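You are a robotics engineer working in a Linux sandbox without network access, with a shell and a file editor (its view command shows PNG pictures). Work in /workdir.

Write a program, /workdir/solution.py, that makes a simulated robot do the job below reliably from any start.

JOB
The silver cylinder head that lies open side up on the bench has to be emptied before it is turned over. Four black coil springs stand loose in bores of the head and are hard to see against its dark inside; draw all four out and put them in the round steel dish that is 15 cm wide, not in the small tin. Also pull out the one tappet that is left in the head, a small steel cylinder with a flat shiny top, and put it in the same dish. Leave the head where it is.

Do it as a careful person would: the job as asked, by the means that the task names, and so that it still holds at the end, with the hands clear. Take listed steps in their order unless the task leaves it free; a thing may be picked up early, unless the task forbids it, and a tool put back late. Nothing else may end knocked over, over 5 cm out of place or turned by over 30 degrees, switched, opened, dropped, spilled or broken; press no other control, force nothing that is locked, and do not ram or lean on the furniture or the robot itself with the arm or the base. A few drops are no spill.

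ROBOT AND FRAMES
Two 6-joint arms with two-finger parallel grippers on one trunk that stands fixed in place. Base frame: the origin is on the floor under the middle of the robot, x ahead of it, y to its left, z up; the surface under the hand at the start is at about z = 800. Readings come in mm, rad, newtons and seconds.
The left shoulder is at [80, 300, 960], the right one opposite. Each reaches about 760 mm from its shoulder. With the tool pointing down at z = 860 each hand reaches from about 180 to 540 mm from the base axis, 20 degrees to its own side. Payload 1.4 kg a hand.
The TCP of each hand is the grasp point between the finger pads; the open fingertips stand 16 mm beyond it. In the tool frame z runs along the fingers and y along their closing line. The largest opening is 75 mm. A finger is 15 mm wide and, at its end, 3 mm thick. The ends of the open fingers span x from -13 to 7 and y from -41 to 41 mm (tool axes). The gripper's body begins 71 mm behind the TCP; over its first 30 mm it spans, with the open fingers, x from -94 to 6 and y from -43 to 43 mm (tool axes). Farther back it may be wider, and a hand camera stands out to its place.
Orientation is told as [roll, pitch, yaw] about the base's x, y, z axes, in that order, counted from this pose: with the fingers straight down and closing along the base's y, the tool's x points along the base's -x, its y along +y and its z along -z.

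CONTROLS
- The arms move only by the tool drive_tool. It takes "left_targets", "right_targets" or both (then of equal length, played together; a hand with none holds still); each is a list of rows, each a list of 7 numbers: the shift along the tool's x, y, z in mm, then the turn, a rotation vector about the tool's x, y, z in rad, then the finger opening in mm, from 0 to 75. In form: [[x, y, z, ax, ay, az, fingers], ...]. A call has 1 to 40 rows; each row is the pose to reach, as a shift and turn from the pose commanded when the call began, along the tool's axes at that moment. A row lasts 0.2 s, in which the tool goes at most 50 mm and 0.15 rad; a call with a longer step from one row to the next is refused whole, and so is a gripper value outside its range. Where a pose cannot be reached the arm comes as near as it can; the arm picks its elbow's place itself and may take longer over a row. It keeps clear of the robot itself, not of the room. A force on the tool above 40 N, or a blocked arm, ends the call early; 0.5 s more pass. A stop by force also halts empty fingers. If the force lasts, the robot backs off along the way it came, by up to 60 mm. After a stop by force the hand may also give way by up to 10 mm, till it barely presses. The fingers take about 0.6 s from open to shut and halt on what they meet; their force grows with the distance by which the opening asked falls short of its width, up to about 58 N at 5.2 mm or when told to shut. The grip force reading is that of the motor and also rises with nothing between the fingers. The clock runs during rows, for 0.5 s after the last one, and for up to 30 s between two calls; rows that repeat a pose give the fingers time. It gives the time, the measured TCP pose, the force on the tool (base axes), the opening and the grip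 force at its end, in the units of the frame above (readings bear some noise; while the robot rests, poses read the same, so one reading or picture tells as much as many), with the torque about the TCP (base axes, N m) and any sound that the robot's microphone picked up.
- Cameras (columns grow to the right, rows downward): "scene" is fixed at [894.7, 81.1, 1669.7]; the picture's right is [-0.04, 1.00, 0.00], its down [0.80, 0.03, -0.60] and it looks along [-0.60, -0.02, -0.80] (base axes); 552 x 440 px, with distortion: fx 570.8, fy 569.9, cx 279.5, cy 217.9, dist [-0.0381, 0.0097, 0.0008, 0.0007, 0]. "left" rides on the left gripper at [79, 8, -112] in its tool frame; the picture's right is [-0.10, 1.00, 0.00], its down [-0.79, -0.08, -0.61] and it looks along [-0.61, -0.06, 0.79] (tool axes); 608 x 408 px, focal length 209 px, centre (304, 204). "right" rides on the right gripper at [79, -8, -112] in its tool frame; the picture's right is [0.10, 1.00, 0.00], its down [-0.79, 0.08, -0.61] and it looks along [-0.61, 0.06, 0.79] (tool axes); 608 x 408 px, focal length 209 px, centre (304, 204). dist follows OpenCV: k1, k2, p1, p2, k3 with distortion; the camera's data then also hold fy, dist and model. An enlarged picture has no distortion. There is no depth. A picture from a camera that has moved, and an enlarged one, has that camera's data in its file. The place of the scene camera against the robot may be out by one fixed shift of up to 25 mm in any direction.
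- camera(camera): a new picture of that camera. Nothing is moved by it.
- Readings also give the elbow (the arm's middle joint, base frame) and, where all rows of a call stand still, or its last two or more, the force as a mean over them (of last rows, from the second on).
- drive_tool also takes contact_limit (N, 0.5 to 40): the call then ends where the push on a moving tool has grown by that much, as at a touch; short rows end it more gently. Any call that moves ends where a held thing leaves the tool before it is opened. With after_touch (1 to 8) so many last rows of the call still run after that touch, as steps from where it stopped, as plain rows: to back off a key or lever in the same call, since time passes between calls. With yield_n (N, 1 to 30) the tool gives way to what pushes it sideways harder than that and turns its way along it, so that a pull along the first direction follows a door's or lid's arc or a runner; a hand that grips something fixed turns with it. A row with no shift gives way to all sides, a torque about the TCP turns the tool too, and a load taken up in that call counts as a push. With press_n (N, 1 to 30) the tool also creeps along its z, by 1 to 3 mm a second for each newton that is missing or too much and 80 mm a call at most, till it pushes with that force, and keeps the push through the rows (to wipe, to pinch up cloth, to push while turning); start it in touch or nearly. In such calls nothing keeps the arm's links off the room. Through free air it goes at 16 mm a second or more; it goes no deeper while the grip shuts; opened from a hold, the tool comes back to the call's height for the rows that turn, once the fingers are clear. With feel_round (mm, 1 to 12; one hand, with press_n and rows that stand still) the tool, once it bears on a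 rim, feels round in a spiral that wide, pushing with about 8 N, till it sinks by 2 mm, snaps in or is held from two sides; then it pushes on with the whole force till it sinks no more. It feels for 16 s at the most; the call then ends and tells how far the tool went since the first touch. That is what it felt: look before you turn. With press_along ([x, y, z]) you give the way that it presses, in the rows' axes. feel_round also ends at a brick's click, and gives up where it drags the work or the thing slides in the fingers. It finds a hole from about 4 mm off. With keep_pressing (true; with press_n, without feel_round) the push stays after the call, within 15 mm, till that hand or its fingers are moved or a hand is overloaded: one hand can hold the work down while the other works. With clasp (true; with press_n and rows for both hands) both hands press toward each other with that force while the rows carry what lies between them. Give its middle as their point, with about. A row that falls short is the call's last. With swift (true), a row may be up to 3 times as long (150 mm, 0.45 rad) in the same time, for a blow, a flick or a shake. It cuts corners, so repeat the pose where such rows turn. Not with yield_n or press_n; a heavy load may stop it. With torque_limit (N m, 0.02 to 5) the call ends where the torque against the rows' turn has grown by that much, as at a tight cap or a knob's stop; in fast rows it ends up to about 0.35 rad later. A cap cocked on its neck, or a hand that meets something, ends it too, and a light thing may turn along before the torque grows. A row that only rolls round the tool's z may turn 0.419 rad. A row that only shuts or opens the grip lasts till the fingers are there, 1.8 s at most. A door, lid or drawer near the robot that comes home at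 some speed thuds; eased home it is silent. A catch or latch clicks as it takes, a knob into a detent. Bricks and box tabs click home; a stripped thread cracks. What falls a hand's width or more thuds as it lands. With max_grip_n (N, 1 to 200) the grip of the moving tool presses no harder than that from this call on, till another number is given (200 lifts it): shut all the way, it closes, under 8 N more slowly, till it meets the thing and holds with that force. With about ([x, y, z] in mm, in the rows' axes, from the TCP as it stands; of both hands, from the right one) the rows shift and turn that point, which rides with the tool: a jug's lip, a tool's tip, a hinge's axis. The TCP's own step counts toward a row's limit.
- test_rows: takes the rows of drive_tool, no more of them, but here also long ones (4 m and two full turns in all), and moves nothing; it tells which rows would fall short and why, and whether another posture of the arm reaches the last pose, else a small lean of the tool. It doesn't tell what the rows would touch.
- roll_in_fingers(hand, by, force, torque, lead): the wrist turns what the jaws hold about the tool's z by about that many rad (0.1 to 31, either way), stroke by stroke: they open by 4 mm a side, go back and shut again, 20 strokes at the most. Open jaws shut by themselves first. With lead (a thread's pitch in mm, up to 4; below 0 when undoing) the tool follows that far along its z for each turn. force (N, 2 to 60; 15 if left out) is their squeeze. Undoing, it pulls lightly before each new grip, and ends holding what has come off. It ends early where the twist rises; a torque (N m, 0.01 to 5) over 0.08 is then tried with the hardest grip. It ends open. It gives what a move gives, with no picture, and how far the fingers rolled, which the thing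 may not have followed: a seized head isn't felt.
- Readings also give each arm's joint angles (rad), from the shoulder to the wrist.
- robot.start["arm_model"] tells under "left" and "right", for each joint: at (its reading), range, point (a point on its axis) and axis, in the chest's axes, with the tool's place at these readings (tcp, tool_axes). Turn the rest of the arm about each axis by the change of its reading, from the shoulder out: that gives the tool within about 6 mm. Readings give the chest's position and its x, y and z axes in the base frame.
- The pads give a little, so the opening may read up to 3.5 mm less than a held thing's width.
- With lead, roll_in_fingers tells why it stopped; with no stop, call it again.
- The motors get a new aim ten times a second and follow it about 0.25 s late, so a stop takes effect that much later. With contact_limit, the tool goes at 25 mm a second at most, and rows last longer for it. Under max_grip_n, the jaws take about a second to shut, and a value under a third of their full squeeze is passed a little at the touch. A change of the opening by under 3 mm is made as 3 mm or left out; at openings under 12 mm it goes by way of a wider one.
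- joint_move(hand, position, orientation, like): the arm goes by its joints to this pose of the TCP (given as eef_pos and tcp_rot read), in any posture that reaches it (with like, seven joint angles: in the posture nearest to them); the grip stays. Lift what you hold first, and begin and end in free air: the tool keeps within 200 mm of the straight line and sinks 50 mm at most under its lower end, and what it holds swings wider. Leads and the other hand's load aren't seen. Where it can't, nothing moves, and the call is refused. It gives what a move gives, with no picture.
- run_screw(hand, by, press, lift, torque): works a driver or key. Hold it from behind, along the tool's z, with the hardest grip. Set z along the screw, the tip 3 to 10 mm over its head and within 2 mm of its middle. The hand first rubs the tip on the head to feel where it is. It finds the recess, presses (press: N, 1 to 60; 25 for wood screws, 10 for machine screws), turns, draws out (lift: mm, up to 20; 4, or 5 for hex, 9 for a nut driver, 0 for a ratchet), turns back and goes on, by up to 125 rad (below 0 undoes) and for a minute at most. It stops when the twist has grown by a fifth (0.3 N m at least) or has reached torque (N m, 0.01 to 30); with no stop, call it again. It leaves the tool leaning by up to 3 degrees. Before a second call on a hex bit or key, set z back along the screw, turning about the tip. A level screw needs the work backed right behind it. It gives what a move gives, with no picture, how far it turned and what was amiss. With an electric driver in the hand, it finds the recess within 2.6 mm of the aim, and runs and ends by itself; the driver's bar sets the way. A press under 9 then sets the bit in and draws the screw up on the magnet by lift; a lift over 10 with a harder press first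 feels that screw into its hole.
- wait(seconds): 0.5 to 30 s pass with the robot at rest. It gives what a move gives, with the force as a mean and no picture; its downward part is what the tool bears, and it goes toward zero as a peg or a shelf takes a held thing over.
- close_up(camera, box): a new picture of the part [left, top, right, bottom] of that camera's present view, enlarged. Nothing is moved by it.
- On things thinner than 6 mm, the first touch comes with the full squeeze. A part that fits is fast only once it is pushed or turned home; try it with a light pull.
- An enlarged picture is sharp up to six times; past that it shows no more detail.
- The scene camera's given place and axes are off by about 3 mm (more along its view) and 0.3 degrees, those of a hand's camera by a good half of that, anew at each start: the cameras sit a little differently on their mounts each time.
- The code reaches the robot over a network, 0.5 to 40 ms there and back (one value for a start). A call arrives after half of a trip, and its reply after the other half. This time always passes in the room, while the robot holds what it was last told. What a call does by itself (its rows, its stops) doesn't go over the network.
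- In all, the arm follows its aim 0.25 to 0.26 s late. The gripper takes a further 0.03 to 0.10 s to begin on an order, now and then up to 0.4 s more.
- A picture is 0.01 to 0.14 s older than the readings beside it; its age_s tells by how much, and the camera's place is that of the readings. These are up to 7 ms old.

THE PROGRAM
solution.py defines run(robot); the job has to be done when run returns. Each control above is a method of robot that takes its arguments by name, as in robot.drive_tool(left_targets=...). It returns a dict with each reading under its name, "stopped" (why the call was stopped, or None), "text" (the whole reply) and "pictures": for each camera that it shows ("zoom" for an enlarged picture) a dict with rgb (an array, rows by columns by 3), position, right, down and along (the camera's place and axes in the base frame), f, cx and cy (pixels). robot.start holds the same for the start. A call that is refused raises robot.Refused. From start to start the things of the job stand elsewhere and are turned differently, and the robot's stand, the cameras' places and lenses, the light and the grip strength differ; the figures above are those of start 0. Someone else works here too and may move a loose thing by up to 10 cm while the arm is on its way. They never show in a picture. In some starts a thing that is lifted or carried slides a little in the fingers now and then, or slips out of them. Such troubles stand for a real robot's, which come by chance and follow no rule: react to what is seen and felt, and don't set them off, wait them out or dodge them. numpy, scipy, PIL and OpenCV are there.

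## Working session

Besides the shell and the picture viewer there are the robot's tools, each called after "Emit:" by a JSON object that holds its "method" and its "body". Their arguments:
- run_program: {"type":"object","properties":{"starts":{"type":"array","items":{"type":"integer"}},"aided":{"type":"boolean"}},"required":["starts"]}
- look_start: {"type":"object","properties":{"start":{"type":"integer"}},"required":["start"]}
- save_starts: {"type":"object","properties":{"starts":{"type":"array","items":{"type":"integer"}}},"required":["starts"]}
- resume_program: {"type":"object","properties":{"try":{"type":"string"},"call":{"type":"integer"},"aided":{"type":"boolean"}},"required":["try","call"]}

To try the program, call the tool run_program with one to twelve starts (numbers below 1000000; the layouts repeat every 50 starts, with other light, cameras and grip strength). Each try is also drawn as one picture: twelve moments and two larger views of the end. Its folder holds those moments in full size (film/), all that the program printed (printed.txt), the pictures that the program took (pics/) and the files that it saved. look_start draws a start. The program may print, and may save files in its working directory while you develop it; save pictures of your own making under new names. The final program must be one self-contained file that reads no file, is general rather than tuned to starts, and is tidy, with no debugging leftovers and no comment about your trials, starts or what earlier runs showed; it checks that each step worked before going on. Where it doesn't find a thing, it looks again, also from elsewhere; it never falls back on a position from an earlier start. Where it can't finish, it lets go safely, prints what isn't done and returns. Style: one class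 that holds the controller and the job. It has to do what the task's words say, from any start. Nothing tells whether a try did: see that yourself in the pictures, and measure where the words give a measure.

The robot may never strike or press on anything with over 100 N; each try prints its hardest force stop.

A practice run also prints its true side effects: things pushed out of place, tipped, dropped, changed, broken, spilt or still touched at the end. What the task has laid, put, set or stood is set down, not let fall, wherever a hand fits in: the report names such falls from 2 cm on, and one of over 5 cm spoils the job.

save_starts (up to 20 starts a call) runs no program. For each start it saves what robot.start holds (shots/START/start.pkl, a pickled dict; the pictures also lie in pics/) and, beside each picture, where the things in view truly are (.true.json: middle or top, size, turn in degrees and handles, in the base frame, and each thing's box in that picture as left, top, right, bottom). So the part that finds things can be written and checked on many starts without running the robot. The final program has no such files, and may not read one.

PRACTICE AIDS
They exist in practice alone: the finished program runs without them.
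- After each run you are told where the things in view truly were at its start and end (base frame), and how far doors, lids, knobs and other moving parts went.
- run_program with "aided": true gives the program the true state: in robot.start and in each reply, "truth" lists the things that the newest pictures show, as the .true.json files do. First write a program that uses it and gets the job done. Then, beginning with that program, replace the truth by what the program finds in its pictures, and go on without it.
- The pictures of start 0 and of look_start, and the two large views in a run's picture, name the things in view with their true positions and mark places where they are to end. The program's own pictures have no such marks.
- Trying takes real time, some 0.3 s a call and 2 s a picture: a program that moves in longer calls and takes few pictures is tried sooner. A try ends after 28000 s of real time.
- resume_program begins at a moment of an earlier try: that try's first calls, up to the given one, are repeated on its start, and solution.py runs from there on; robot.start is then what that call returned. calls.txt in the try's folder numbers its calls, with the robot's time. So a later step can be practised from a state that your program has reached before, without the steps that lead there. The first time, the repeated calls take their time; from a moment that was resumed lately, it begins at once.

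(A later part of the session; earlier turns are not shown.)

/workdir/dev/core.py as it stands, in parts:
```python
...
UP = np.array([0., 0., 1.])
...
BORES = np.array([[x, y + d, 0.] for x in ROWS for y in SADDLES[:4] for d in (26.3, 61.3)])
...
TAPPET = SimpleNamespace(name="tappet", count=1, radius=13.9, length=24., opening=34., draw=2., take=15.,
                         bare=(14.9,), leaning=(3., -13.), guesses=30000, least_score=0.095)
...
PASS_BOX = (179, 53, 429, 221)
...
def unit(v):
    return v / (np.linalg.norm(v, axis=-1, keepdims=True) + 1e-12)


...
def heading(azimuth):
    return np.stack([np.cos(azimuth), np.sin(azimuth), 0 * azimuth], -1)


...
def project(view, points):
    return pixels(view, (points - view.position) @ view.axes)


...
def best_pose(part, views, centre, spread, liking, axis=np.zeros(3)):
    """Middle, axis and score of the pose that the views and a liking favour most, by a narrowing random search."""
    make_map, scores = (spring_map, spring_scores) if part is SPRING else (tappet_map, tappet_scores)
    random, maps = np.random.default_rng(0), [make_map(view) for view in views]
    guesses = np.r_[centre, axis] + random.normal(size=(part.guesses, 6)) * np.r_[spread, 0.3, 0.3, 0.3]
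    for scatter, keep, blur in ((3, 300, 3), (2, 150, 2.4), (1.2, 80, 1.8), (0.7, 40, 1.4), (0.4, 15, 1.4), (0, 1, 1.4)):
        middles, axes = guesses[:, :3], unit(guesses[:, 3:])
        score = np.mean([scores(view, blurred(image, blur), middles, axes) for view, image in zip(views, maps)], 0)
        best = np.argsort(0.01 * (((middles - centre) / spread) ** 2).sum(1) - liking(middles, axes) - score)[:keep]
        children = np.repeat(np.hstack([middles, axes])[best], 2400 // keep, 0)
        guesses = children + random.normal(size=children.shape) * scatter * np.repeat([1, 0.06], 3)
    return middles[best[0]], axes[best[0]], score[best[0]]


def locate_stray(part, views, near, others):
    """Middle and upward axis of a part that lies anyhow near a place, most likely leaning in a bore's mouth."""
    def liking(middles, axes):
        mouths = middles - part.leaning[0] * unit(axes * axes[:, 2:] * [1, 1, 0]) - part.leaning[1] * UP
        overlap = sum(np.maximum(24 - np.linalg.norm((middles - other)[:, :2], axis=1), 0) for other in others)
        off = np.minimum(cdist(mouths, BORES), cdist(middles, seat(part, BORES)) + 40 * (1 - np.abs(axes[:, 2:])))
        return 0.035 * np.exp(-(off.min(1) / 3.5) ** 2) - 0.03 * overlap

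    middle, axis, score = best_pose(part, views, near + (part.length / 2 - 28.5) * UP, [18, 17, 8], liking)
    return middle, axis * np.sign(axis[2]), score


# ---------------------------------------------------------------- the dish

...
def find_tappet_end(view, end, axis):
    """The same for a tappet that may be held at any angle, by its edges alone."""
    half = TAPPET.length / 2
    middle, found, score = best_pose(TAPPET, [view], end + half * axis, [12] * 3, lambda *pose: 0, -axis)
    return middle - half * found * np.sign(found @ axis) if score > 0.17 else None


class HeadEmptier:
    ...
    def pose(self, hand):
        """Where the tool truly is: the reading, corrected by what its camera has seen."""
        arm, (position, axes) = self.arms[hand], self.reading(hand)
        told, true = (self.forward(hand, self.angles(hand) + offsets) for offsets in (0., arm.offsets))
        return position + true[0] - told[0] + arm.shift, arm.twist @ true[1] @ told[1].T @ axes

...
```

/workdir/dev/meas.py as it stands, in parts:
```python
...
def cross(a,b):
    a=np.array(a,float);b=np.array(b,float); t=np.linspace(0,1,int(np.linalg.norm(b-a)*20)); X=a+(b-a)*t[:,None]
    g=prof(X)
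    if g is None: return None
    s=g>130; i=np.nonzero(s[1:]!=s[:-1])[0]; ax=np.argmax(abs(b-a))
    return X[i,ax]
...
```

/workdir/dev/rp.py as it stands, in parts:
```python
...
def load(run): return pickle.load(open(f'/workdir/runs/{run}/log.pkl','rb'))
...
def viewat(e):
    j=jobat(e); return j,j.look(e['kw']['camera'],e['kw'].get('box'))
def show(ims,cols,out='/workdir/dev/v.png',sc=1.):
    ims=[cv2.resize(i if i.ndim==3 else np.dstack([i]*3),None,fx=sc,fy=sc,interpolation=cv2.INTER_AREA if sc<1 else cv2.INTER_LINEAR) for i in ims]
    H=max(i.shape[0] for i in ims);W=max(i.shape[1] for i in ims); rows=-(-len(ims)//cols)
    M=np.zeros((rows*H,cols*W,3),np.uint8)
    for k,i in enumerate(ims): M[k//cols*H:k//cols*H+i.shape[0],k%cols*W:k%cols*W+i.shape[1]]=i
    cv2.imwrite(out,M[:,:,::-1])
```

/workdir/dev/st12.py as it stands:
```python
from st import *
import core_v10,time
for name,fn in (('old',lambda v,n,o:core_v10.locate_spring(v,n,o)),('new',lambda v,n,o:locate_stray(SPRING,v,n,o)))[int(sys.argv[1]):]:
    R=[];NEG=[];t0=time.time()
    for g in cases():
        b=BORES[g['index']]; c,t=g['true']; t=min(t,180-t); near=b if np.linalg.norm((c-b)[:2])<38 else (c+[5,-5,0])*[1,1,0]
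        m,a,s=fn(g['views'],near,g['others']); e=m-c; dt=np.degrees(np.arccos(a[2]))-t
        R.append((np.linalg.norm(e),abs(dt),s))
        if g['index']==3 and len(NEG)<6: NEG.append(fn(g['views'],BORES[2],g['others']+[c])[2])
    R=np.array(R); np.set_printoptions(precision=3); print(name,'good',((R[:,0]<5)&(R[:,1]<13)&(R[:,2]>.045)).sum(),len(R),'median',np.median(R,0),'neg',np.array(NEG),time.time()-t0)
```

```bash
cd /workdir; sed -n 840,1260p dev/core.py
```

```text
        def shift(offsets):
            return arm.tcp - self.forward(hand, arm.at + offsets)[0]

        def misfit(scaled):
            errors, lift = list(scaled), shift(scaled * JOINT_DOUBT)[2]
            for angles, up, origin, height in arm.sightings:
                position, axes, _ = self.forward(hand, angles + scaled * JOINT_DOUBT)
                errors += [*axes[:2] @ up / 0.01, (position[2] + lift + axes[2] @ origin - height) / 3]
            return errors

        arm.offsets = JOINT_DOUBT * least_squares(misfit, arm.offsets / JOINT_DOUBT, loss="soft_l1", f_scale=2).x
        arm.shift, arm.twist = shift(arm.offsets), np.eye(3)

    def anchor(self, hand, fit, height):
        """The pose of a level thing of known height; it corrects the readings of the hand that saw it."""
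        arm, (place, camera) = self.arms[hand], self.arms[hand].camera
        up, origin = camera @ fit.axes[:, 2], place + camera @ fit.origin
        arm.sightings.append((self.angles(hand), up, origin, height))
        self.fit_offsets(hand)
        position, axes = self.pose(hand)
        arm.twist = turn(np.cross(axes @ up, UP))
        origin = position + arm.twist @ axes @ origin
        lift = (height - origin[2]) * UP
        arm.shift = arm.shift + lift
        self.note("anchor", hand, fit.support, fit.share, origin, np.degrees(turn_vector(arm.twist)), np.degrees(arm.offsets))
        return arm.twist @ axes @ camera @ fit.axes, origin + lift

    def likely_views(self, hand):
        """A new picture under each pitch that the camera may have."""
        view, count = self.look(hand), 1 if self.arms[hand].sightings else 4
        return [pitched(view, 0.055 * step) for step in range(-count, count + 1)]

    def on_head(self, points):
        return self.head_origin + points @ self.head_axes.T

    def sight_head(self, slack, least_share):
        """Find the head within about slack of where it was last seen, or anywhere in the picture."""
        if slack:
            fit = locate_head(self.look("right"), self.head_axes, self.head_origin, slack)
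        else:
            fit = best_fit(locate_head(*place, 10.) for place in head_places(self.likely_views("right")))
        if fit.support < 35 or fit.share < least_share:
            self.note("no head", fit.support, fit.share)
            return False
        self.head_axes, self.head_origin = self.anchor("right", fit, GASKET_Z)
        return True

    def find_head(self):
        for x, y in ((560, -180), (470, -200), (680, -150), (560, 0), (560, -380)):
            self.aim_camera("right", np.array([x, y, GASKET_Z]), 260, 0.5)
            if self.sight_head(None, 0.28):
                return
        raise RuntimeError("the cylinder head is not to be seen")

    def survey(self, side):
        """Look into the bores in one half of the head."""
        middle = np.array([48., 88. * side, -10.])
        self.aim_camera("right", self.on_head(middle - [15 * (self.setbacks % 3), 0, 0]), 190, 0.5)
        if not self.sight_head(10., 0.36):
            self.head_origin = None
            raise RuntimeError("the cylinder head is not where it was")
        corners = np.array([[x, y, 0] for x in (-85, 85) for y in (-95, 95)])
        view = self.look_closely("right", self.on_head(middle + corners))
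        indices = [index for index, bore in enumerate(BORES) if bore[1] * side > 0]
        for index in indices:
            self.in_bores[index] = None if index in self.emptied else self.judge_bore(view, index)
        self.note("bores", str([(k, b.part.name, b.axis.round(1).tolist()) for k, b in enumerate(self.in_bores) if b]))
        return [index for index in indices if self.in_bores[index]]

    def judge_bore(self, view, index):
        """An empty bore is grey, a spring dark, a tappet's top bright."""
        grey, shine = bore_looks(view, self.head_axes, self.head_origin, BORES[index])
        part = TAPPET if shine > 0.42 else SPRING if grey <= 0.18 else None
        return part and stance(part, seat(part, BORES[index]))

    def trace(self, index):
        """Look from three sides for a part that has slipped or been missed: it may lean or lie anyhow."""
        part, last, views = self.grasps[index][0].stance.part, self.grasps[index][-1].stance.middle * [1, 1, 0], []
        for shift in ((50, 0, 0), (0, -70, 0), (0, 70, 0)):
            self.aim_camera("right", self.on_head(last + shift), 175 + 10 * (self.setbacks % 3), 0.5)
            if self.sight_head(10., 0.3):
                view = self.look_closely("right", self.on_head(last + 70 * heading(np.arange(8) * np.pi / 4)))
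                view.position = (view.position - self.head_origin) @ self.head_axes
                view.axes = self.head_axes.T @ view.axes
                views.append(view)
        if len(views) < 2:
            return None
        others = [other.middle for other in self.in_bores if other and other.part is SPRING]
        middle, axis, score = locate_stray(part, views, last, others)
        self.note("traced", index, middle - BORES[index], axis, score)
        if score < part.least_score:
            return None
        for seated in seat(part, BORES):
            if axis[2] > 0.97 and np.linalg.norm((middle - seated) * [1, 1, 0.6]) < 5:
                return stance(part, seated)
        return stance(part, middle, axis, spare=1.)

    def sight_dish(self):
        known = [] if self.dish is None else [self.dish]
        fit = best_fit(locate_dish(view, place)
                       for view in self.likely_views("left") for place in [*dish_places(view), *known])
        if fit.support < 30 or fit.share < 0.32:
            self.note("no dish", fit.support, fit.share)
            return False
        self.dish = self.anchor("left", fit, DISH_RIM_Z)[1]
        return True

    def find_dish(self):
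        for x, y, height in ((520, 240, 320), (660, 240, 280), (740, 200, 230), (420, 330, 320), (620, 420, 280),
                             (560, 80, 320)):
            self.aim_camera("left", np.array([x, y, DISH_RIM_Z]), height)
            if self.sight_dish():
                return
        raise RuntimeError("the dish is not to be seen")

    def look_into_dish(self):
        """Find the dish from close by, and measure how much of its floor is covered."""
        for _ in range(3):
            aimed_at = self.dish
            self.aim_camera("left", aimed_at, 215)
            if not self.sight_dish():
                self.find_dish()
            elif np.linalg.norm(self.dish - aimed_at) < 30:
                view = self.look_closely("left", self.dish + 100 * heading(np.arange(12) * np.pi / 6))
                self.covered = covered_points(view, self.dish)
                self.note("covered", len(self.covered))
                return
        raise RuntimeError("the dish does not show clearly")

    def note(self, *values):
        pass

    # ------------------------------------------------------------ drawing a part out

    def possible_grasps(self, target):
        """Grasps at either end of a part, with the closing line square to it, that let it be passed on."""
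        ahead = self.head_axes.T @ heading(self.bearing("right", self.on_head(target.middle)))
        across = np.cross(UP, ahead)
        for way in [way for way in (-target.axis, target.axis) if way[2] < 0.6]:
            hold = target.middle - (target.part.length / 2 - target.part.draw) * way
            for swing, tilt in product(np.arange(-1.12, 1.13, 0.08), np.arange(0.2, 1.21, 0.05)):
                along = attitude(np.arctan2(ahead[1], ahead[0]) + swing, tilt)[:, 2]
                for closing in unit(np.cross([along, -along], way)):
                    axes = np.column_stack([np.cross(closing, along), closing, along])
                    lean = np.arctan2(way @ axes[:, 0], way @ along)
                    askew = abs(giving_tilt(lean) - lean)
                    if abs(lean) < 0.05 or askew > 0.5 or closing @ across < -0.4:
                        continue
                    awkward = abs(tilt - 0.45) + np.arccos(min(closing @ across, 1)) + 4 * askew + (lean < 0)
                    for aside in (0,) if target.axis is UP else (-4, -2, 0, 2, 4):
                        yield SimpleNamespace(stance=target, way=way, axes=axes, merit=-awkward - abs(aside) / 5,
                                              goal=hold + aside * closing + axes @ (FINGERTIP - PAD))

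    def plan_grasp(self, index):
        """The fingertip's goal and the tool's axes, in the head's frame, that leave the most room."""
        target = self.in_bores[index]
        posts = np.vstack([HEAD_POSTS] + [other.posts for other in self.in_bores if other])
        near = posts[np.linalg.norm(posts[:, :2] - target.middle[:2], axis=1) < 70]
        fingers, camera = finger_points(target.opening) - FINGERTIP, self.arms["right"].camera[0] - FINGERTIP
        grasps = []
        for grasp in self.possible_grasps(target):
            room = min(clearance(grasp.goal + fingers @ grasp.axes.T, near),
                       clearance(grasp.goal + [grasp.axes @ camera], posts) - 15)
            doubt = sum(np.linalg.norm(grasp.axes - tried.axes) < 0.2 for tried in self.grasps[index][1:])
            grasp.merit += min(3 * room, room, 2.4) - 0.7 * doubt
            grasps += [grasp] * int(room > -2.5)
        for grasp in sorted(grasps, key=lambda grasp: -grasp.merit):
            position = self.on_head(grasp.goal - grasp.axes @ FINGERTIP)
            if self.reaches("right", self.head_axes @ grasp.axes, position, position + 45 * UP):
                self.note("grasp", index, grasp.merit, np.arccos(-grasp.axes[2, 2]), grasp.axes[:, 1], target.axis, np.arctan2(*(grasp.way @ grasp.axes)[[0, 2]]))
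                return grasp
        return None

    def reach_into_bore(self, grasp):
        """Bring the open fingers down round the part; tells whether they got deep enough."""
        goal, axes = grasp.goal, grasp.axes

        def miss():
            return self.on_head(goal) - self.fingertip("right")

        def sight(slack):
            if not self.sight_head(slack, 0.22):
                raise RuntimeError("the cylinder head is not where it was")

        def above(height, back):
            position, tool = self.on_head(goal - axes @ FINGERTIP) + (clear + height) * UP, self.head_axes @ axes
            return self.within_reach("right", position - back * heading(self.bearing("right", position)), tool), tool

        clear = grasp.stance.posts[:, 2].max(initial=0) + 5 - goal[2]
        self.arms["right"].opening = grasp.stance.opening
        self.travel("right", *above(50, 15))
        sight(5.)
        self.move("right", *above(30, 3))
        for gap in (18, 12, 8, 5, 3):
            self.close_in("right", miss(), -UP, clear + gap)
            if gap > 10:
                sight(3.)
            self.note("hover", -miss(), clear)
            if gap < 15 and np.linalg.norm(miss()[:2]) < 1.3:
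                break
        for gap in (clear, 9, 3, 0):
            self.close_in("right", miss() * [0.6, 0.8, 1], -UP, gap)
            self.note("down", -miss(), self.state["right_ft_force"])
        if -miss()[2] > 2.5:
            self.close_in("right", miss() * UP, -UP, 0)
            self.note("down", -miss(), self.state["right_ft_force"])
        return -miss()[2] < 0.45 * (grasp.stance.part.draw + 7)

    def draw_out(self, index, grasp):
        target, part = grasp.stance, grasp.stance.part
        self.grasps[index].append(grasp)
        if not (self.reach_into_bore(grasp) and self.grip("right", part, target.opening - part.opening)):
            self.note("missed", self.state["right_opening"])
            self.set_fingers("right", target.opening)
            raise RuntimeError(f"the fingers did not get hold of a {part.name}")
        position, axes = self.pose("right")
        self.note("grip", self.state["right_opening"], self.fingertip("right") - self.on_head(grasp.goal))
        way = self.head_axes @ grasp.way @ axes
        hold = (self.on_head(grasp.goal + grasp.axes @ (PAD - FINGERTIP)) - position) @ axes * [1, 0, 1]
        self.arms["right"].load = SimpleNamespace(
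            part=part, bore=index, place=(position, axes), hold=hold, tilt=np.arctan2(way[0], way[2]),
            swivels=list(SWIVELS), strayed=target.axis is not UP)
        self.in_bores[index] = None
        self.nudge("right", 42 * UP, pace=8.)
        self.rise("right", 28.)

    def parts_in_turn(self):
        """The bores whose parts are due and have just been seen: first any that has been disturbed."""
        for index, grasps in enumerate(self.grasps):
            if 0 < len(grasps) < MOST_GRASPS and index not in self.emptied:
                self.in_bores[index] = None
                self.in_bores[index] = self.trace(index)
                if self.in_bores[index]:
                    yield index
        for part, side in product([part for part in (SPRING, TAPPET) if part in self.due], (1, -1)):
            yield from (index for index in reversed(self.survey(side)) if self.in_bores[index].part is part)

    def pick(self):
        """Draw out the next part that is due, still in the head, and not yet given up."""
        if self.head_origin is None:
            self.find_head()
            self.survey(-1)
        for index in self.parts_in_turn():
            grasp = len(self.grasps[index]) < MOST_GRASPS and self.plan_grasp(index)
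            if grasp:
                return self.draw_out(index, grasp)
        raise RuntimeError(f"no {self.due[0].name} is to be seen within the fingers' reach")

    # ------------------------------------------------------------ passing it on

    def offer(self, goal, giving, way, empty):
        """Lead the part's free end to the goal between the left fingers; tells whether they have got it."""
        held, offset, unseen = self.arms["right"].load, self.hands_offset, 0
        self.move("right", goal - offset - 30 * way - giving @ held.end, giving, 20.)
        for step in range(18):
            view, (position, axes) = self.look("left", PASS_BOX), self.pose("right")
            end = position + axes @ held.end
            if held.part is TAPPET and held.strayed:
                seen = find_tappet_end(view, end + offset, -axes @ held.way)
            else:
                seen = find_part_end(view, empty, held.part, end + offset, -axes @ held.way)
            self.note("offer", seen is not None and seen - end, seen is not None and (seen - goal) @ np.column_stack([PASS_WAY, LEFT_LEAN, RIGHT_LEAN]))
            if seen is None or np.linalg.norm(seen - end) > 36:
                unseen += 1
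                if unseen > 2:
                    break
                self.close_in("right", goal - end - offset, way, 18)
                continue
            offset, miss = seen - end, goal - seen
            if np.linalg.norm(miss) < min(2.5 + 0.3 * step, 5.5):
                if self.grip("left", held.part):
                    self.hands_offset = offset
                    return True
                self.set_fingers("left", 70)
            ahead, aside = miss @ way, np.linalg.norm(np.cross(miss, way))
            if ahead < -4.5:
                self.nudge("right", miss - 22 * way, pace=7.)
            else:
                self.close_in("right", miss, way, max(0.5 * ahead - 4, 0.8 * aside - 3, 0))
        return False

    def hand_over(self):
        left, right = self.arms["left"], self.arms["right"]
        held, part = right.load, right.load.part
        tilt = held.tilt + held.swivels.pop(0)
        held.way = np.array([np.sin(tilt), 0., np.cos(tilt)])
        held.end = held.hold + (part.length - part.draw) * held.way
        giving = holding(PASS_WAY, np.sign(giving_tilt(tilt)) * RIGHT_LEAN, giving_tilt(tilt))
        taking = holding(-PASS_WAY, LEFT_LEAN, TAKE_TILT)
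        way = unit(PASS_WAY + 0.7 * LEFT_LEAN)
        self.travel("right", MEETING - 120 * way - giving @ held.end, giving)
        left.opening = 70.
        self.travel("left", MEETING - part.take * PASS_WAY + LEFT_LEAN - taking @ FINGERTIP, taking)
        empty = self.look("left", PASS_BOX)
        axes = self.pose("left")[1] @ taking.T
        goal = self.fingertip("left") + axes @ (part.take * PASS_WAY - LEFT_LEAN)
        try:
            if not self.offer(goal, axes @ giving, way, empty):
                raise RuntimeError(f"the left hand could not take the {part.name} over")
            self.note("take", self.state["left_opening"], self.state["right_opening"])
            left.load, right.load, self.sent = SimpleNamespace(part=part), None, part
            self.emptied.add(held.bore)
        finally:
            self.set_fingers(*("right", 2 * part.radius + 22) if left.load else ("left", 70))
            self.nudge("right", -70 * PASS_WAY)

    # ------------------------------------------------------------ setting it down

    def plan_setting(self, part):
        """The fingertip's goal, as an offset from the dish, and the tool's axes for the next spot."""
        azimuth = self.bearing("left", self.dish)
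        distance = np.linalg.norm((self.dish - self.arms["left"].points[0])[:2])
        outward, across = free_spot(part, SPOTS[self.stood % len(SPOTS)], self.covered @ turn(azimuth * UP)[:, :2])
        outward -= np.clip(distance - 660, 0, 10)
        overhang = part.length - part.take
        for tilt in np.arange(TAKE_TILT, 1.25, 0.03):
            axes = attitude(azimuth, tilt)
            goal = ((outward - overhang * np.sin(tilt - TAKE_TILT)) * heading(azimuth)
                    + across * heading(azimuth + np.pi / 2) + (overhang - DISH_DEPTH - 1) * UP)
            position = self.dish + goal - axes @ FINGERTIP
            if self.reaches("left", axes, position, position + 60 * UP):
                self.note("spot", self.dish + goal, tilt)
                break
        return goal, axes

    def set_down(self):
        self.look_into_dish()
        goal, axes = self.plan_setting(self.sent)
        seen_at = self.dish
        self.travel("left", self.within_reach("left", self.dish + goal + 75 * UP - axes @ FINGERTIP, axes), axes)
        if not self.sight_dish() or np.linalg.norm(self.dish - seen_at) > 20:
            raise RuntimeError("the dish is not where it was")
        for gap in (30, 8, 0, 0):
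            self.close_in("left", self.dish + goal - self.fingertip("left"), -UP, gap)
            miss = self.dish + goal - self.fingertip("left")
            self.note("lower", -miss, self.state["left_ft_force"])
            if gap == 0 and miss[2] > -2.5 or miss[2] < -gap - 20:
                break
        if np.abs(miss).max() > 12:
            raise RuntimeError(f"the {self.sent.name} does not get down to the dish's floor")
        self.stood += 1
        self.release("left")
        self.nudge("left", 60 * UP, pace=10.)

    def check_dish(self):
        """Count the part that has left the left hand, if it shows in the dish."""
        before = len(self.covered)
        self.look_into_dish()
        part, self.sent = self.sent, None
        if len(self.covered) < before + 250:
            raise RuntimeError(f"a {part.name} has not arrived in the dish")
        self.due.remove(part)

    # ------------------------------------------------------------ the job

    def prepare(self):
        for hand in ("right", "left"):
            if not self.arms[hand].camera:
                self.nudge(hand, np.array([-20., 0., 90.]), pace=25.)
                self.calibrate_camera(hand)
        self.find_dish()

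    def next_step(self):
        if self.dish is None:
            return self.prepare
        if self.sent:
            return self.set_down if self.arms["left"].load else self.check_dish
        if self.arms["right"].load:
            return self.hand_over if self.arms["right"].load.swivels else self.let_go
        return self.pick

    def withdraw(self):
        """Lift both hands clear of the work and bring them to rest."""
        for hand in ("right", "left"):
            rise = GASKET_Z + 50 - self.fingertip(hand)[2]
            if rise > 10:
                self.nudge(hand, min(rise, 35) * UP, pace=10.)
                self.rise(hand, max(rise - 35, 0))
            self.travel(hand, REST[hand], attitude(0., 0.9))

    def let_go(self):
        """Put what a hand still holds back into its bore, or down where the dish was last seen."""
        for hand, arm in self.arms.items():
            if arm.load:
                if hand == "left":
                    goal, axes = self.plan_setting(arm.load.part)
                    arm.load.place = self.within_reach(hand, self.dish + goal - axes @ FINGERTIP, axes), axes
                position, axes = arm.load.place
                self.travel(hand, self.within_reach(hand, position + 75 * UP, axes), axes)
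                self.move(hand, position + 30 * UP, axes)
                for gap in (10, 0):
                    self.close_in(hand, position - self.pose(hand)[0], -UP, gap)
                arm.load, opening = None, arm.load.part.opening
                self.set_fingers(hand, opening)
                self.withdraw()

    def attempt(self, step):
        try:
            step()
            return True
        except (RuntimeError, ValueError, cv2.error, self.robot.Refused) as trouble:
            print("Setback:", trouble)
            self.note("TROUBLE", trouble)
            return False

    def run(self):
        while self.due and self.setbacks < MOST_SETBACKS:
            if not self.attempt(self.next_step()):
                self.setbacks += 1
                self.attempt(self.withdraw)
        self.attempt(self.let_go)
        self.attempt(self.withdraw)
        missing = ", ".join(part.name for part in self.due)
        print(f"Not done. Not seen in the dish: {missing}." if missing else "Done: all five parts are in the dish.")


def run(robot):
    HeadEmptier(robot).run()
```

```bash
cd /workdir/dev; cat tt10.py; echo ------; cat tt7.py; echo -----; cat tt9.py; echo ------; cat exp_drop5.py; echo -----; cat mk.sh; echo; cat dt.sh; echo ----; cat final.py; ls ../runs | tail -20
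```

```text
from rp import *
D=pickle.load(open('tap3.pkl','rb')); ims=[]; r=[]
for k,(run,n,views,rel,tilt) in enumerate(D):
    m,a,s=locate_stray(TAPPET,views,BORES[7],[]); ok=np.linalg.norm(m-rel)<4.5 and abs(np.degrees(np.arccos(a[2]))-min(tilt,180-tilt))<10
    if ok and s>0.12: r.append(f'{k}:{s:.2f}'); continue
    m2,a2,s2=best_pose(TAPPET,views,rel+[1,0,0],[1.5]*3,lambda m,a:0); a2=a2*np.sign(a2[2])
    r.append(f"\n{k} {run} {n} found {ok} {s:.2f} narrow {s2:.2f} {np.degrees(np.arccos(a2[2])):.0f}/{tilt} {m2-rel} {rel-BORES[7]}\n"); m,a=m2,a2
    for v in views:
        c=project(v,rel); z=v.f/np.linalg.norm(v.position-rel)*56; im=cv2.resize(cv2.getRectSubPix(v.rgb,(int(z),int(z)),tuple(map(float,c))),(200,200)); im=np.clip(255*(im/255.)**0.6,0,255).astype(np.uint8)
        u=unit(np.cross(a,[.3,.5,.1])); ring=13.9*heading(np.arange(30)*np.pi/15)@[u,np.cross(a,u),a]
        for p in (project(v,np.vstack([m+ring+12*a,m+ring-12*a]))-c)*200/int(z)+99.5: cv2.circle(im,tuple(p.round().astype(int)),1,(0,255,0),-1)
        cv2.putText(im,f"{k} {run[-3:]} {n}",(2,12),0,0.4,(255,255,0),1); ims.append(im)
print(*r); show(ims[:24],6)
------
from rp import *
out=[]
for k,(run,n,views,rel,tilt) in enumerate(pickle.load(open('tap3.pkl','rb'))):
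    m,a,s=locate_stray(TAPPET,views,BORES[7],[]); out.append(f"{k}:{np.degrees(np.arccos(a[2])):.0f}/{tilt}{(m-rel).round().astype(int)}{s:.2f}".replace(' ',','))
print(*out)
-----
from rp import *
import glob
if not glob.glob('tap0.pkl'):
    D=[]
    for f in sorted(glob.glob('/workdir/runs/034_*')):
        L=load(f.split('/')[-1]); V=[]
        for e in L:
            if e['call']=='close_up' and e['kw']['camera']=='right' and e['job']['head'][1] is not None and e['n']<270:
                j,v=viewat(e); v.position=(v.position-j.head_origin)@j.head_axes; v.axes=j.head_axes.T@v.axes
                c=project(v,BORES[7])
                if 60<c[0]<548 and 60<c[1]<348: V.append(v)
        D.append(V[-1:])
    pickle.dump(D,open('tap0.pkl','wb'))
for V in pickle.load(open('tap0.pkl','rb')):
    m,a,s=locate_stray(TAPPET,V,BORES[7],[]); print(f"{np.degrees(np.arccos(a[2])):.0f}{(m-seat(TAPPET,BORES[7])).round().astype(int)}{s:.2f}",end=' ')
print()
for k,(run,n,views,rel,tilt) in enumerate(pickle.load(open('tap3.pkl','rb'))):
    if k in (1,9,10): print('neg',locate_stray(TAPPET,views,BORES[7]+[0,20,0] if k>1 else BORES[6]-[10,10,0],[rel])[2].round(2),end=' ')
------
def run(robot):
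    def body(j):
        rnd = np.random.default_rng(int(abs(robot.start['right_eef_pos'][0]) * 10 + abs(robot.start['left_eef_pos'][1]) * 1000))
        nudge, done = j.nudge, []
        globals()["MOST_SETBACKS"] = 6; globals()['MOST_GRASPS'] = 12
        j.due = [SPRING, TAPPET]
        h = [np.array(t['centre']) for t in robot.start['truth'] if 'cylinder head' in t['name']][0] + [-5, 0, 50]
        def nudge2(hand, offset, *a, **k):
            load = j.arms['right'].load
            if hand == 'right' and np.allclose(offset, 42 * UP) and load.part is TAPPET and len(done) < DROPS:
                done.append(1)
                nudge('right', (30 if len(done) == 1 else 18) * UP, pace=8.)
                nudge('right', rnd.uniform(0, 22) * UP + rnd.uniform(0, 6) * heading(rnd.uniform(0, 6.28)), pace=8.)
                j.set_fingers('right', 40)
                j.arms['right'].load = None
                raise RuntimeError('test drop')
            nudge(hand, offset, *a, **k)
        tr = j.trace
        def trace(index):
            r = tr(index)
            j.note('TRUTH', str([(np.round(np.array(t['centre']) - h - BORES[index]).astype(int).tolist(), t['tilt']) for t in j.robot.log[-1]['reply'].get('truth', []) if 'number one tappet' == t['name'] and t['centre'][1] < 100]))
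            return r
        j.nudge, j.trace = nudge2, trace
        j.run()
    dev_run(robot, body)
DROPS = 1
-----
cd /workdir; cat dev/core.py dev/wrap.py ${1:-dev/exp.py} > solution.py; python3 -m py_compile solution.py

cd /workdir; for f in runs/$1_*; do echo == $f; grep -E "traced|TRUTH| grasp |missed| take | grip |offer|TROUBLE|TEXT heard: t" $f/notes.txt | sed -E 's/ t=[0-9.]+//; s/TROUBLE the left hand could.*/NOTAKE/; s/TROUBLE the fingers.*/NOHOLD/;s/TROUBLE test drop/DROP/; s/ +/ /g; s/(grasp [0-9] [-0-9.]+ [0-9.]+) .*\]/\1/; s/offer \[[^]]*\] /o/' | sed -n '/DROP/,$p' | awk '/ o(\[|ffer)/{n++; if(n>5) next} !/ o(\[|ffer)/{n=0} {print}' | tr '\n' ';' | sed 's/NOHOLD;/NOHOLD\n/g;s/NOTAKE;/NOTAKE\n/g' | cut -c1-520; echo; done
----
import re,ast,sys
s=open('/workdir/dev/core.py').read()
s=s.replace('''    def note(self, *values):
        pass

''','')
s=''.join(l for l in s.splitlines(True) if 'self.note(' not in l)
s=s.rstrip('\n')+'\n'
open(sys.argv[1],'w').write(s)
t=ast.parse(s)
used={n.id for n in ast.walk(t) if isinstance(n,ast.Name) and isinstance(n.ctx,ast.Load)}|{n.attr for n in ast.walk(t) if isinstance(n,ast.Attribute) and isinstance(n.ctx,ast.Load)}
defs={n.name for n in ast.walk(t) if isinstance(n,(ast.FunctionDef,ast.ClassDef))}|{n.id for n in ast.walk(t) if isinstance(n,ast.Name) and isinstance(n.ctx,ast.Store)}|{n.attr for n in ast.walk(t) if isinstance(n,ast.Attribute) and isinstance(n.ctx,ast.Store)}|{a.asname or a.name for n in ast.walk(t) if isinstance(n,(ast.Import,ast.ImportFrom)) for a in n.names}
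print('unused',defs-used)
for f in ast.walk(t):
    if isinstance(f,ast.FunctionDef):
        ld={n.id for n in ast.walk(f) if isinstance(n,ast.Name) and isinstance(n.ctx,ast.Load)}
        st={n.id for n in ast.walk(f) if isinstance(n,ast.Name) and isinstance(n.ctx,ast.Store)}|{a.arg for a in f.args.args}
        if st-ld-{'_','self'}: print(f.name,st-ld)
print(len(s.splitlines()),'lines; longest',max(map(len,s.splitlines())))
033_start216
034_start218
034_start219
034_start220
034_start222
034_start226
034_start228
034_start231
034_start233
035_start262
035_start268
035_start283
036_start300
036_start303
036_start306
036_start312
036_start318
036_start320
036_start326
036_start333
```

```bash
cd /workdir/dev; cp core.py core_v11.py; python3 - <<'E'
s=open('core.py').read()
old=s[s.index("    middle, axis, score = best_pose(part, views, near + (part.length"):s.index("# ---------------------------------------------------------------- the dish")]
new='''    mouth = BORES[np.argmin(cdist([near], BORES))] + part.leaning[1] * UP
    found = [best_pose(part, views, near + (part.length / 2 - 28.5) * UP, [18, 17, 8], liking),
             best_pose(part, views, mouth, [4, 4, 4], liking)]
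    middle, axis, score = max(found, key=lambda pose: pose[2] + liking(pose[0][None], pose[1][None])[0])
    return middle, axis * np.sign(axis[2]), score


'''
s=s.replace(old,new)
open('core.py','w').write(s)
E
time python3 tt7.py; time python3 tt9.py; time python3 st12.py 1 | tail -8
```

```text
0:44/43[0,0,0]0.15 1:22/155[,1,-1,,0]0.20 2:27/25[,1,-1,,0]0.19 3:38/37[,1,-1,,0]0.10 4:30/31[,1,-1,,1]0.16 5:40/42[,1,-1,,0]0.23 6:54/54[,1,,0,-1]0.20 7:48/47[2,0,0]0.17 8:42/41[1,0,0]0.17 9:49/139[-4,14,-8]0.11 10:2/180[,1,,0,-1]0.22 11:61/61[,1,,0,-1]0.23 12:54/54[,1,-1,,0]0.17 13:70/72[,2,-1,-1]0.27 14:2/0[,1,-1,-1]0.20 15:40/47[2,0,0]0.11 16:2/0[,2,,0,-2]0.25 17:42/39[,0,-1,,0]0.11 18:90/91[,1,,0,-1]0.22 19:57/58[,1,-1,-1]0.23 20:21/22[,0,,0,-1]0.18 21:60/58[,1,-1,,0]0.11 22:42/42[,1,-1,-1]0.12 23:75/76[,2,,0,-1]0.19
2[0 0 0]0.19 1[ 0 -1  0]0.19 1[0 0 0]0.19 3[0 0 1]0.18 1[ 0  0 -1]0.19 3[-1 -1 -1]0.19 3[0 0 0]0.19 1[ 0 -1  0]0.20 
neg 0.14 neg 0.11 neg 0.13 new good 51 55 median [2.16  2.666 0.118] neg [0.048 0.052 0.036 0.054 0.053 0.019] 198.11952233314514
real	1m2.255s
user	0m53.583s
sys	0m11.222s

real	0m14.911s
user	0m12.922s
sys	0m2.682s

real	3m18.637s
user	2m52.340s
sys	0m36.287s
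```

```bash
cd /workdir/dev; cat th5.py; echo ----; cat vo.py; echo ---; cat rp.py; python3 vo.py 036_start318 391 404; bash dt.sh 036 | grep -A6 -E "start318|start333"
```

```text
from rp import *
import core
D=pickle.load(open('hand.pkl','rb')); TAPPET.guesses=8000; core.TAPPET_WALL=1.2
mode=sys.argv[1]
for par in map(float,sys.argv[2:]):
    E=[]; O={}
    for run,n,v,empty,end,way,c in D:
        if run[:3] in('024','025','035'): continue
        if c==1: off=np.zeros(3)
        old=find_part_end(v,empty,TAPPET,end+off,-way)
        if mode=='blur': V=[SimpleNamespace(**{**vars(v),'grey':blurred(v.grey,par)})]
        else: V=[v,SimpleNamespace(**{**vars(v),'grey':60*np.clip(change_between(v,empty)/par,0.,1)})]
        m,a,s=best_pose(TAPPET,V,end+off-12*way,[12,12,12],lambda m,a:0,way); a=a*np.sign(a@way); new=m+12*a
        off=new-end; sight=unit(new-v.position); O.setdefault(run,[]).append([(new-end)@sight,(old-end)@sight])
        if c>2: E.append([(new-old)@sight,np.linalg.norm(np.cross(new-old,sight)),s])
    E=np.array(E); np.set_printoptions(precision=2); print(mode,par,'mean',E.mean(0),'sd',E.std(0),'min',E.min(0),'max',E.max(0),'scatter new/old',np.mean([np.std(o,0) for o in O.values()],0),flush=True)
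----
from rp import *
L=load(sys.argv[1]); lo,hi=int(sys.argv[2]),int(sys.argv[3]); ims=[]; empty=None
for i,e in enumerate(L):
    if lo<=e['n']<=hi and e['call']=='close_up' and e['kw']['camera']=='left' and tuple(e['kw']['box'])==PASS_BOX:
        j,v=viewat(e); held=j.arms['right'].load
        k=i-1
        while L[k]['call']=='wait': k-=1
        if 'left_targets' in L[k]['kw']: empty=v; continue
        im=v.rgb.copy(); T=[t for q in L[max(k-1,0):i+1] for t in q['reply'].get('truth',[]) if t['name']=='number one tappet' and 'centre' in t]
        cv2.putText(im,f"{e['n']} {T[-1]['tilt'] if T else ''}",(5,400),0,1,(0,255,0),2); ims.append(im)
show(ims[:12],4,sc=0.5)
---
import pickle,numpy as np,sys,cv2
from types import SimpleNamespace
import core
from core import *
np.set_printoptions(precision=1,suppress=True,linewidth=200)
def load(run): return pickle.load(open(f'/workdir/runs/{run}/log.pkl','rb'))
def jobat(e):
    j=HeadEmptier.__new__(HeadEmptier); J=e['job']
    j.state=J['state']; j.arms={h:SimpleNamespace(**{'offsets':np.zeros(6),'sightings':[],**m}) for h,m in J['arms'].items()}; j.head_axes,j.head_origin=J['head']; j.dish=J.get('dish')
    j.robot=SimpleNamespace(camera=lambda **k:{'pictures':e['pics']},close_up=lambda **k:{'pictures':e['pics']})
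    j.note=lambda *v:print(*v); j.settle=lambda *a:0; j.setbacks=0
    return j
def viewat(e):
    j=jobat(e); return j,j.look(e['kw']['camera'],e['kw'].get('box'))
def show(ims,cols,out='/workdir/dev/v.png',sc=1.):
    ims=[cv2.resize(i if i.ndim==3 else np.dstack([i]*3),None,fx=sc,fy=sc,interpolation=cv2.INTER_AREA if sc<1 else cv2.INTER_LINEAR) for i in ims]
    H=max(i.shape[0] for i in ims);W=max(i.shape[1] for i in ims); rows=-(-len(ims)//cols)
    M=np.zeros((rows*H,cols*W,3),np.uint8)
    for k,i in enumerate(ims): M[k//cols*H:k//cols*H+i.shape[0],k%cols*W:k%cols*W+i.shape[1]]=i
    cv2.imwrite(out,M[:,:,::-1])
== runs/036_start318
105 DROP;124 traced 7 [ 4.1 -12. -25.4] [0.69 0.15 0.71] 0.06;124 TRUTH [([1, 4, -12], 39)];129 grasp 7 1.52 0.75 0.75;147 grip 26.40 [ 1. -0.14 0.12];156 o[-44.2 -5.1 -4.1];159 o[-8.6 -2.8 9.9];162 o[-2.6 -4.6 11. ];165 o[-6.3 9.2 -1.1];168 o[-6.7 8.3 -2.2];173 NOTAKE
183 offer False False;186 offer False False;189 offer False False;191 NOTAKE
200 o[-45.3 -4.1 2.1];203 o[-2.7 -6.8 2.5];206 o[-0.4 -6.5 -2.6];209 o[-3.5 2.7 0.4];212 o[-2.1 1.7 2.9];272 NOTAKE
281 o[-39. -15. 6.7];284 o[-16.2 0.1 3.7];287 o[ 1. 1.8 -9.5];290 o[ 1.2 5.2 -8.1];293 o[ 1.7 11. 2.2];343 NOTAKE
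369 traced 7 [ 2.1 0.1 -11.4] [0.49 0.87 0. ] 0.22;369 TRUTH [([0, 0, -10], 91)];369 grasp 7 0.39 0.85 -0.73;384 grip 26.40 [-0.07 -0.34 0.61];393 o[-24. -19.4 -2.9];396 offer False False;399 offer False False;402 offer False False;404 NOTAKE

--
== runs/036_start333
100 DROP;119 traced 7 [ 0. 9.7 -22.6] [ 0.78 -0.09 0.62] 0.06;119 TRUTH [([1, 2, -13], 42)];124 grasp 7 1.64 0.65 0.65;139 grip 26.60 [ 0.79 0.66 -0.7 ];148 o[-44.3 -8.6 -5.2];151 o[-11.8 -4.2 9.9];154 o[-4.5 0.3 9. ];157 o[ -0.3 3.3 -14.7];160 o[ -4.3 33.8 -15.1];168 NOTAKE
177 offer False False;180 offer False False;183 offer False False;185 NOTAKE
194 o[-42.3 -11.1 -2.6];197 o[-11.5 -2.8 -3.2];200 o[ 0.5 -4.8 3.8];203 o[ 0.6 -0.39 0.03];208 o[ 1. 1.1 -3.2];278 NOTAKE
287 o[-42.4 -10.7 5.3];290 o[-12.2 -6.1 2.3];293 o[ 2.9 0.7 -14.6];296 o[4.9 3.7 1.9];299 o[-19.2 -16.1 9.8];347 NOTAKE
373 traced 7 [ -0.3 -0.7 -10.8] [0.43 0.86 0.26] 0.19;373 TRUTH [([-1, 0, -11], 76)];373 grasp 7 -0.69 0.75 -1.10;388 grip 26.30 [ 1.94 -0.18 1.05];397 o[-20.7 -21.1 -0.3];400 o[-7.9 -4.8 -1.3];403 offer False False;406 offer False False;409 offer False False;411 NOTAKE
```

View /workdir/dev/v.png

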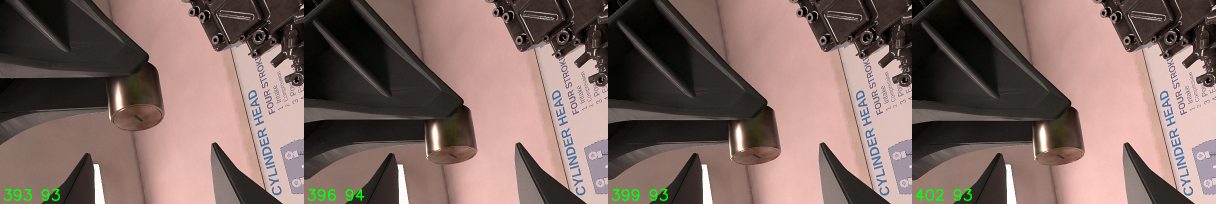

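```bash
cd /workdir/dev; cat > th6.py <<'E'
from rp import *
ims=[]
for run,lo,hi in (('036_start318',391,404),('036_start333',395,411)):
  L=load(run); off=None
  for i,e in enumerate(L):
    if lo<=e['n']<=hi and e['call']=='close_up' and e['kw']['camera']=='left' and tuple(e['kw']['box'])==PASS_BOX:
        j,v=viewat(e); held=j.arms['right'].load
        k=i-1
        while L[k]['call']=='wait': k-=1
        if 'left_targets' in L[k]['kw']: continue
        p,ax=j.pose('right'); end=p+ax@held.end; way=ax@held.way
        if off is None: off=np.array(e['job'].get('hands_offset',np.zeros(3)))
        m,a,s=best_pose(TAPPET,[v],end+off-12*way,[12]*3,lambda *p:0,way); a=a*np.sign(a@way); off=m+12*a-end if s>0.12 else off
        print(run,e['n'],round(s,3),m+12*a-end,np.degrees(np.arccos(a@way)).round())
        im=v.rgb.copy(); u=unit(np.cross(a,[.3,.5,.1])); ring=13.9*heading(np.arange(30)*np.pi/15)@[u,np.cross(a,u),a]
        for q in project(v,np.vstack([m+ring+12*a,m+ring-12*a])): cv2.circle(im,tuple(q.round().astype(int)),2,(0,255,0),-1)
        ims.append(im)
show(ims,3,sc=0.6)
E
python3 th6.py
```

```text
036_start318 393 0.229 [-1.7 -4.7  2.5] 5.0
036_start318 396 0.164 [-1.4 -4.3  2. ] 5.0
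036_start318 399 0.16 [-2.6 -3.8  0.5] 6.0
036_start318 402 0.151 [-1.6 -4.   1.7] 5.0
036_start333 397 0.2 [ 1.   0.2 -3.5] 1.0
036_start333 400 0.184 [ 0.2  1.  -4.2] 1.0
036_start333 403 0.169 [ 1.1  0.9 -2.9] 1.0
036_start333 406 0.169 [ 1.3  1.  -2.8] 1.0
036_start333 409 0.157 [ 2.2  0.5 -2. ] 1.0
```

View /workdir/dev/v.png

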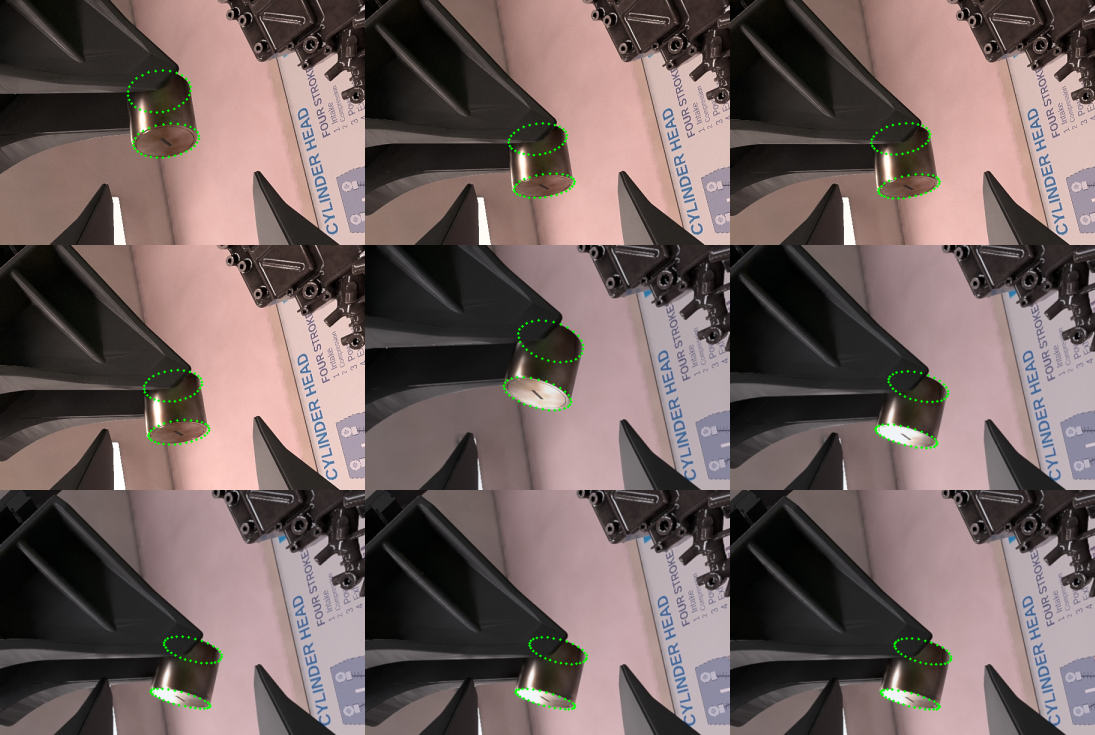

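```bash
cd /workdir/dev; python3 - <<'E'
s=open('core.py').read()
s=s.replace("if score > 0.17 else None","if score > 0.11 else None")
s=s.replace("strayed=target.axis is not UP)","strayed=len(self.grasps[index]) > 1)")
s=s.replace('''    for scatter, keep, blur in ((3, 300, 3), (2, 150, 2.4), (1.2, 80, 1.8), (0.7, 40, 1.4), (0.4, 15, 1.4), (0, 1, 1.4)):
''','''    for scatter, keep, blur in ((3, 300, 3), (2, 150, 2.4), (1.2, 80, 1.8), (.7, 40, 1.4), (.4, 15, 1.4), (0, 1, 1.4)):
''')
open('core.py','w').write(s)
E
cd ..; python3 dev/final.py /tmp/f.py; awk 'length>120{print FILENAME": "FNR": "length}' /tmp/f.py; bash dev/mk.sh dev/exp_drop5.py
```

```text
unused {'__init__', '_'}
1239 lines; longest 120
```

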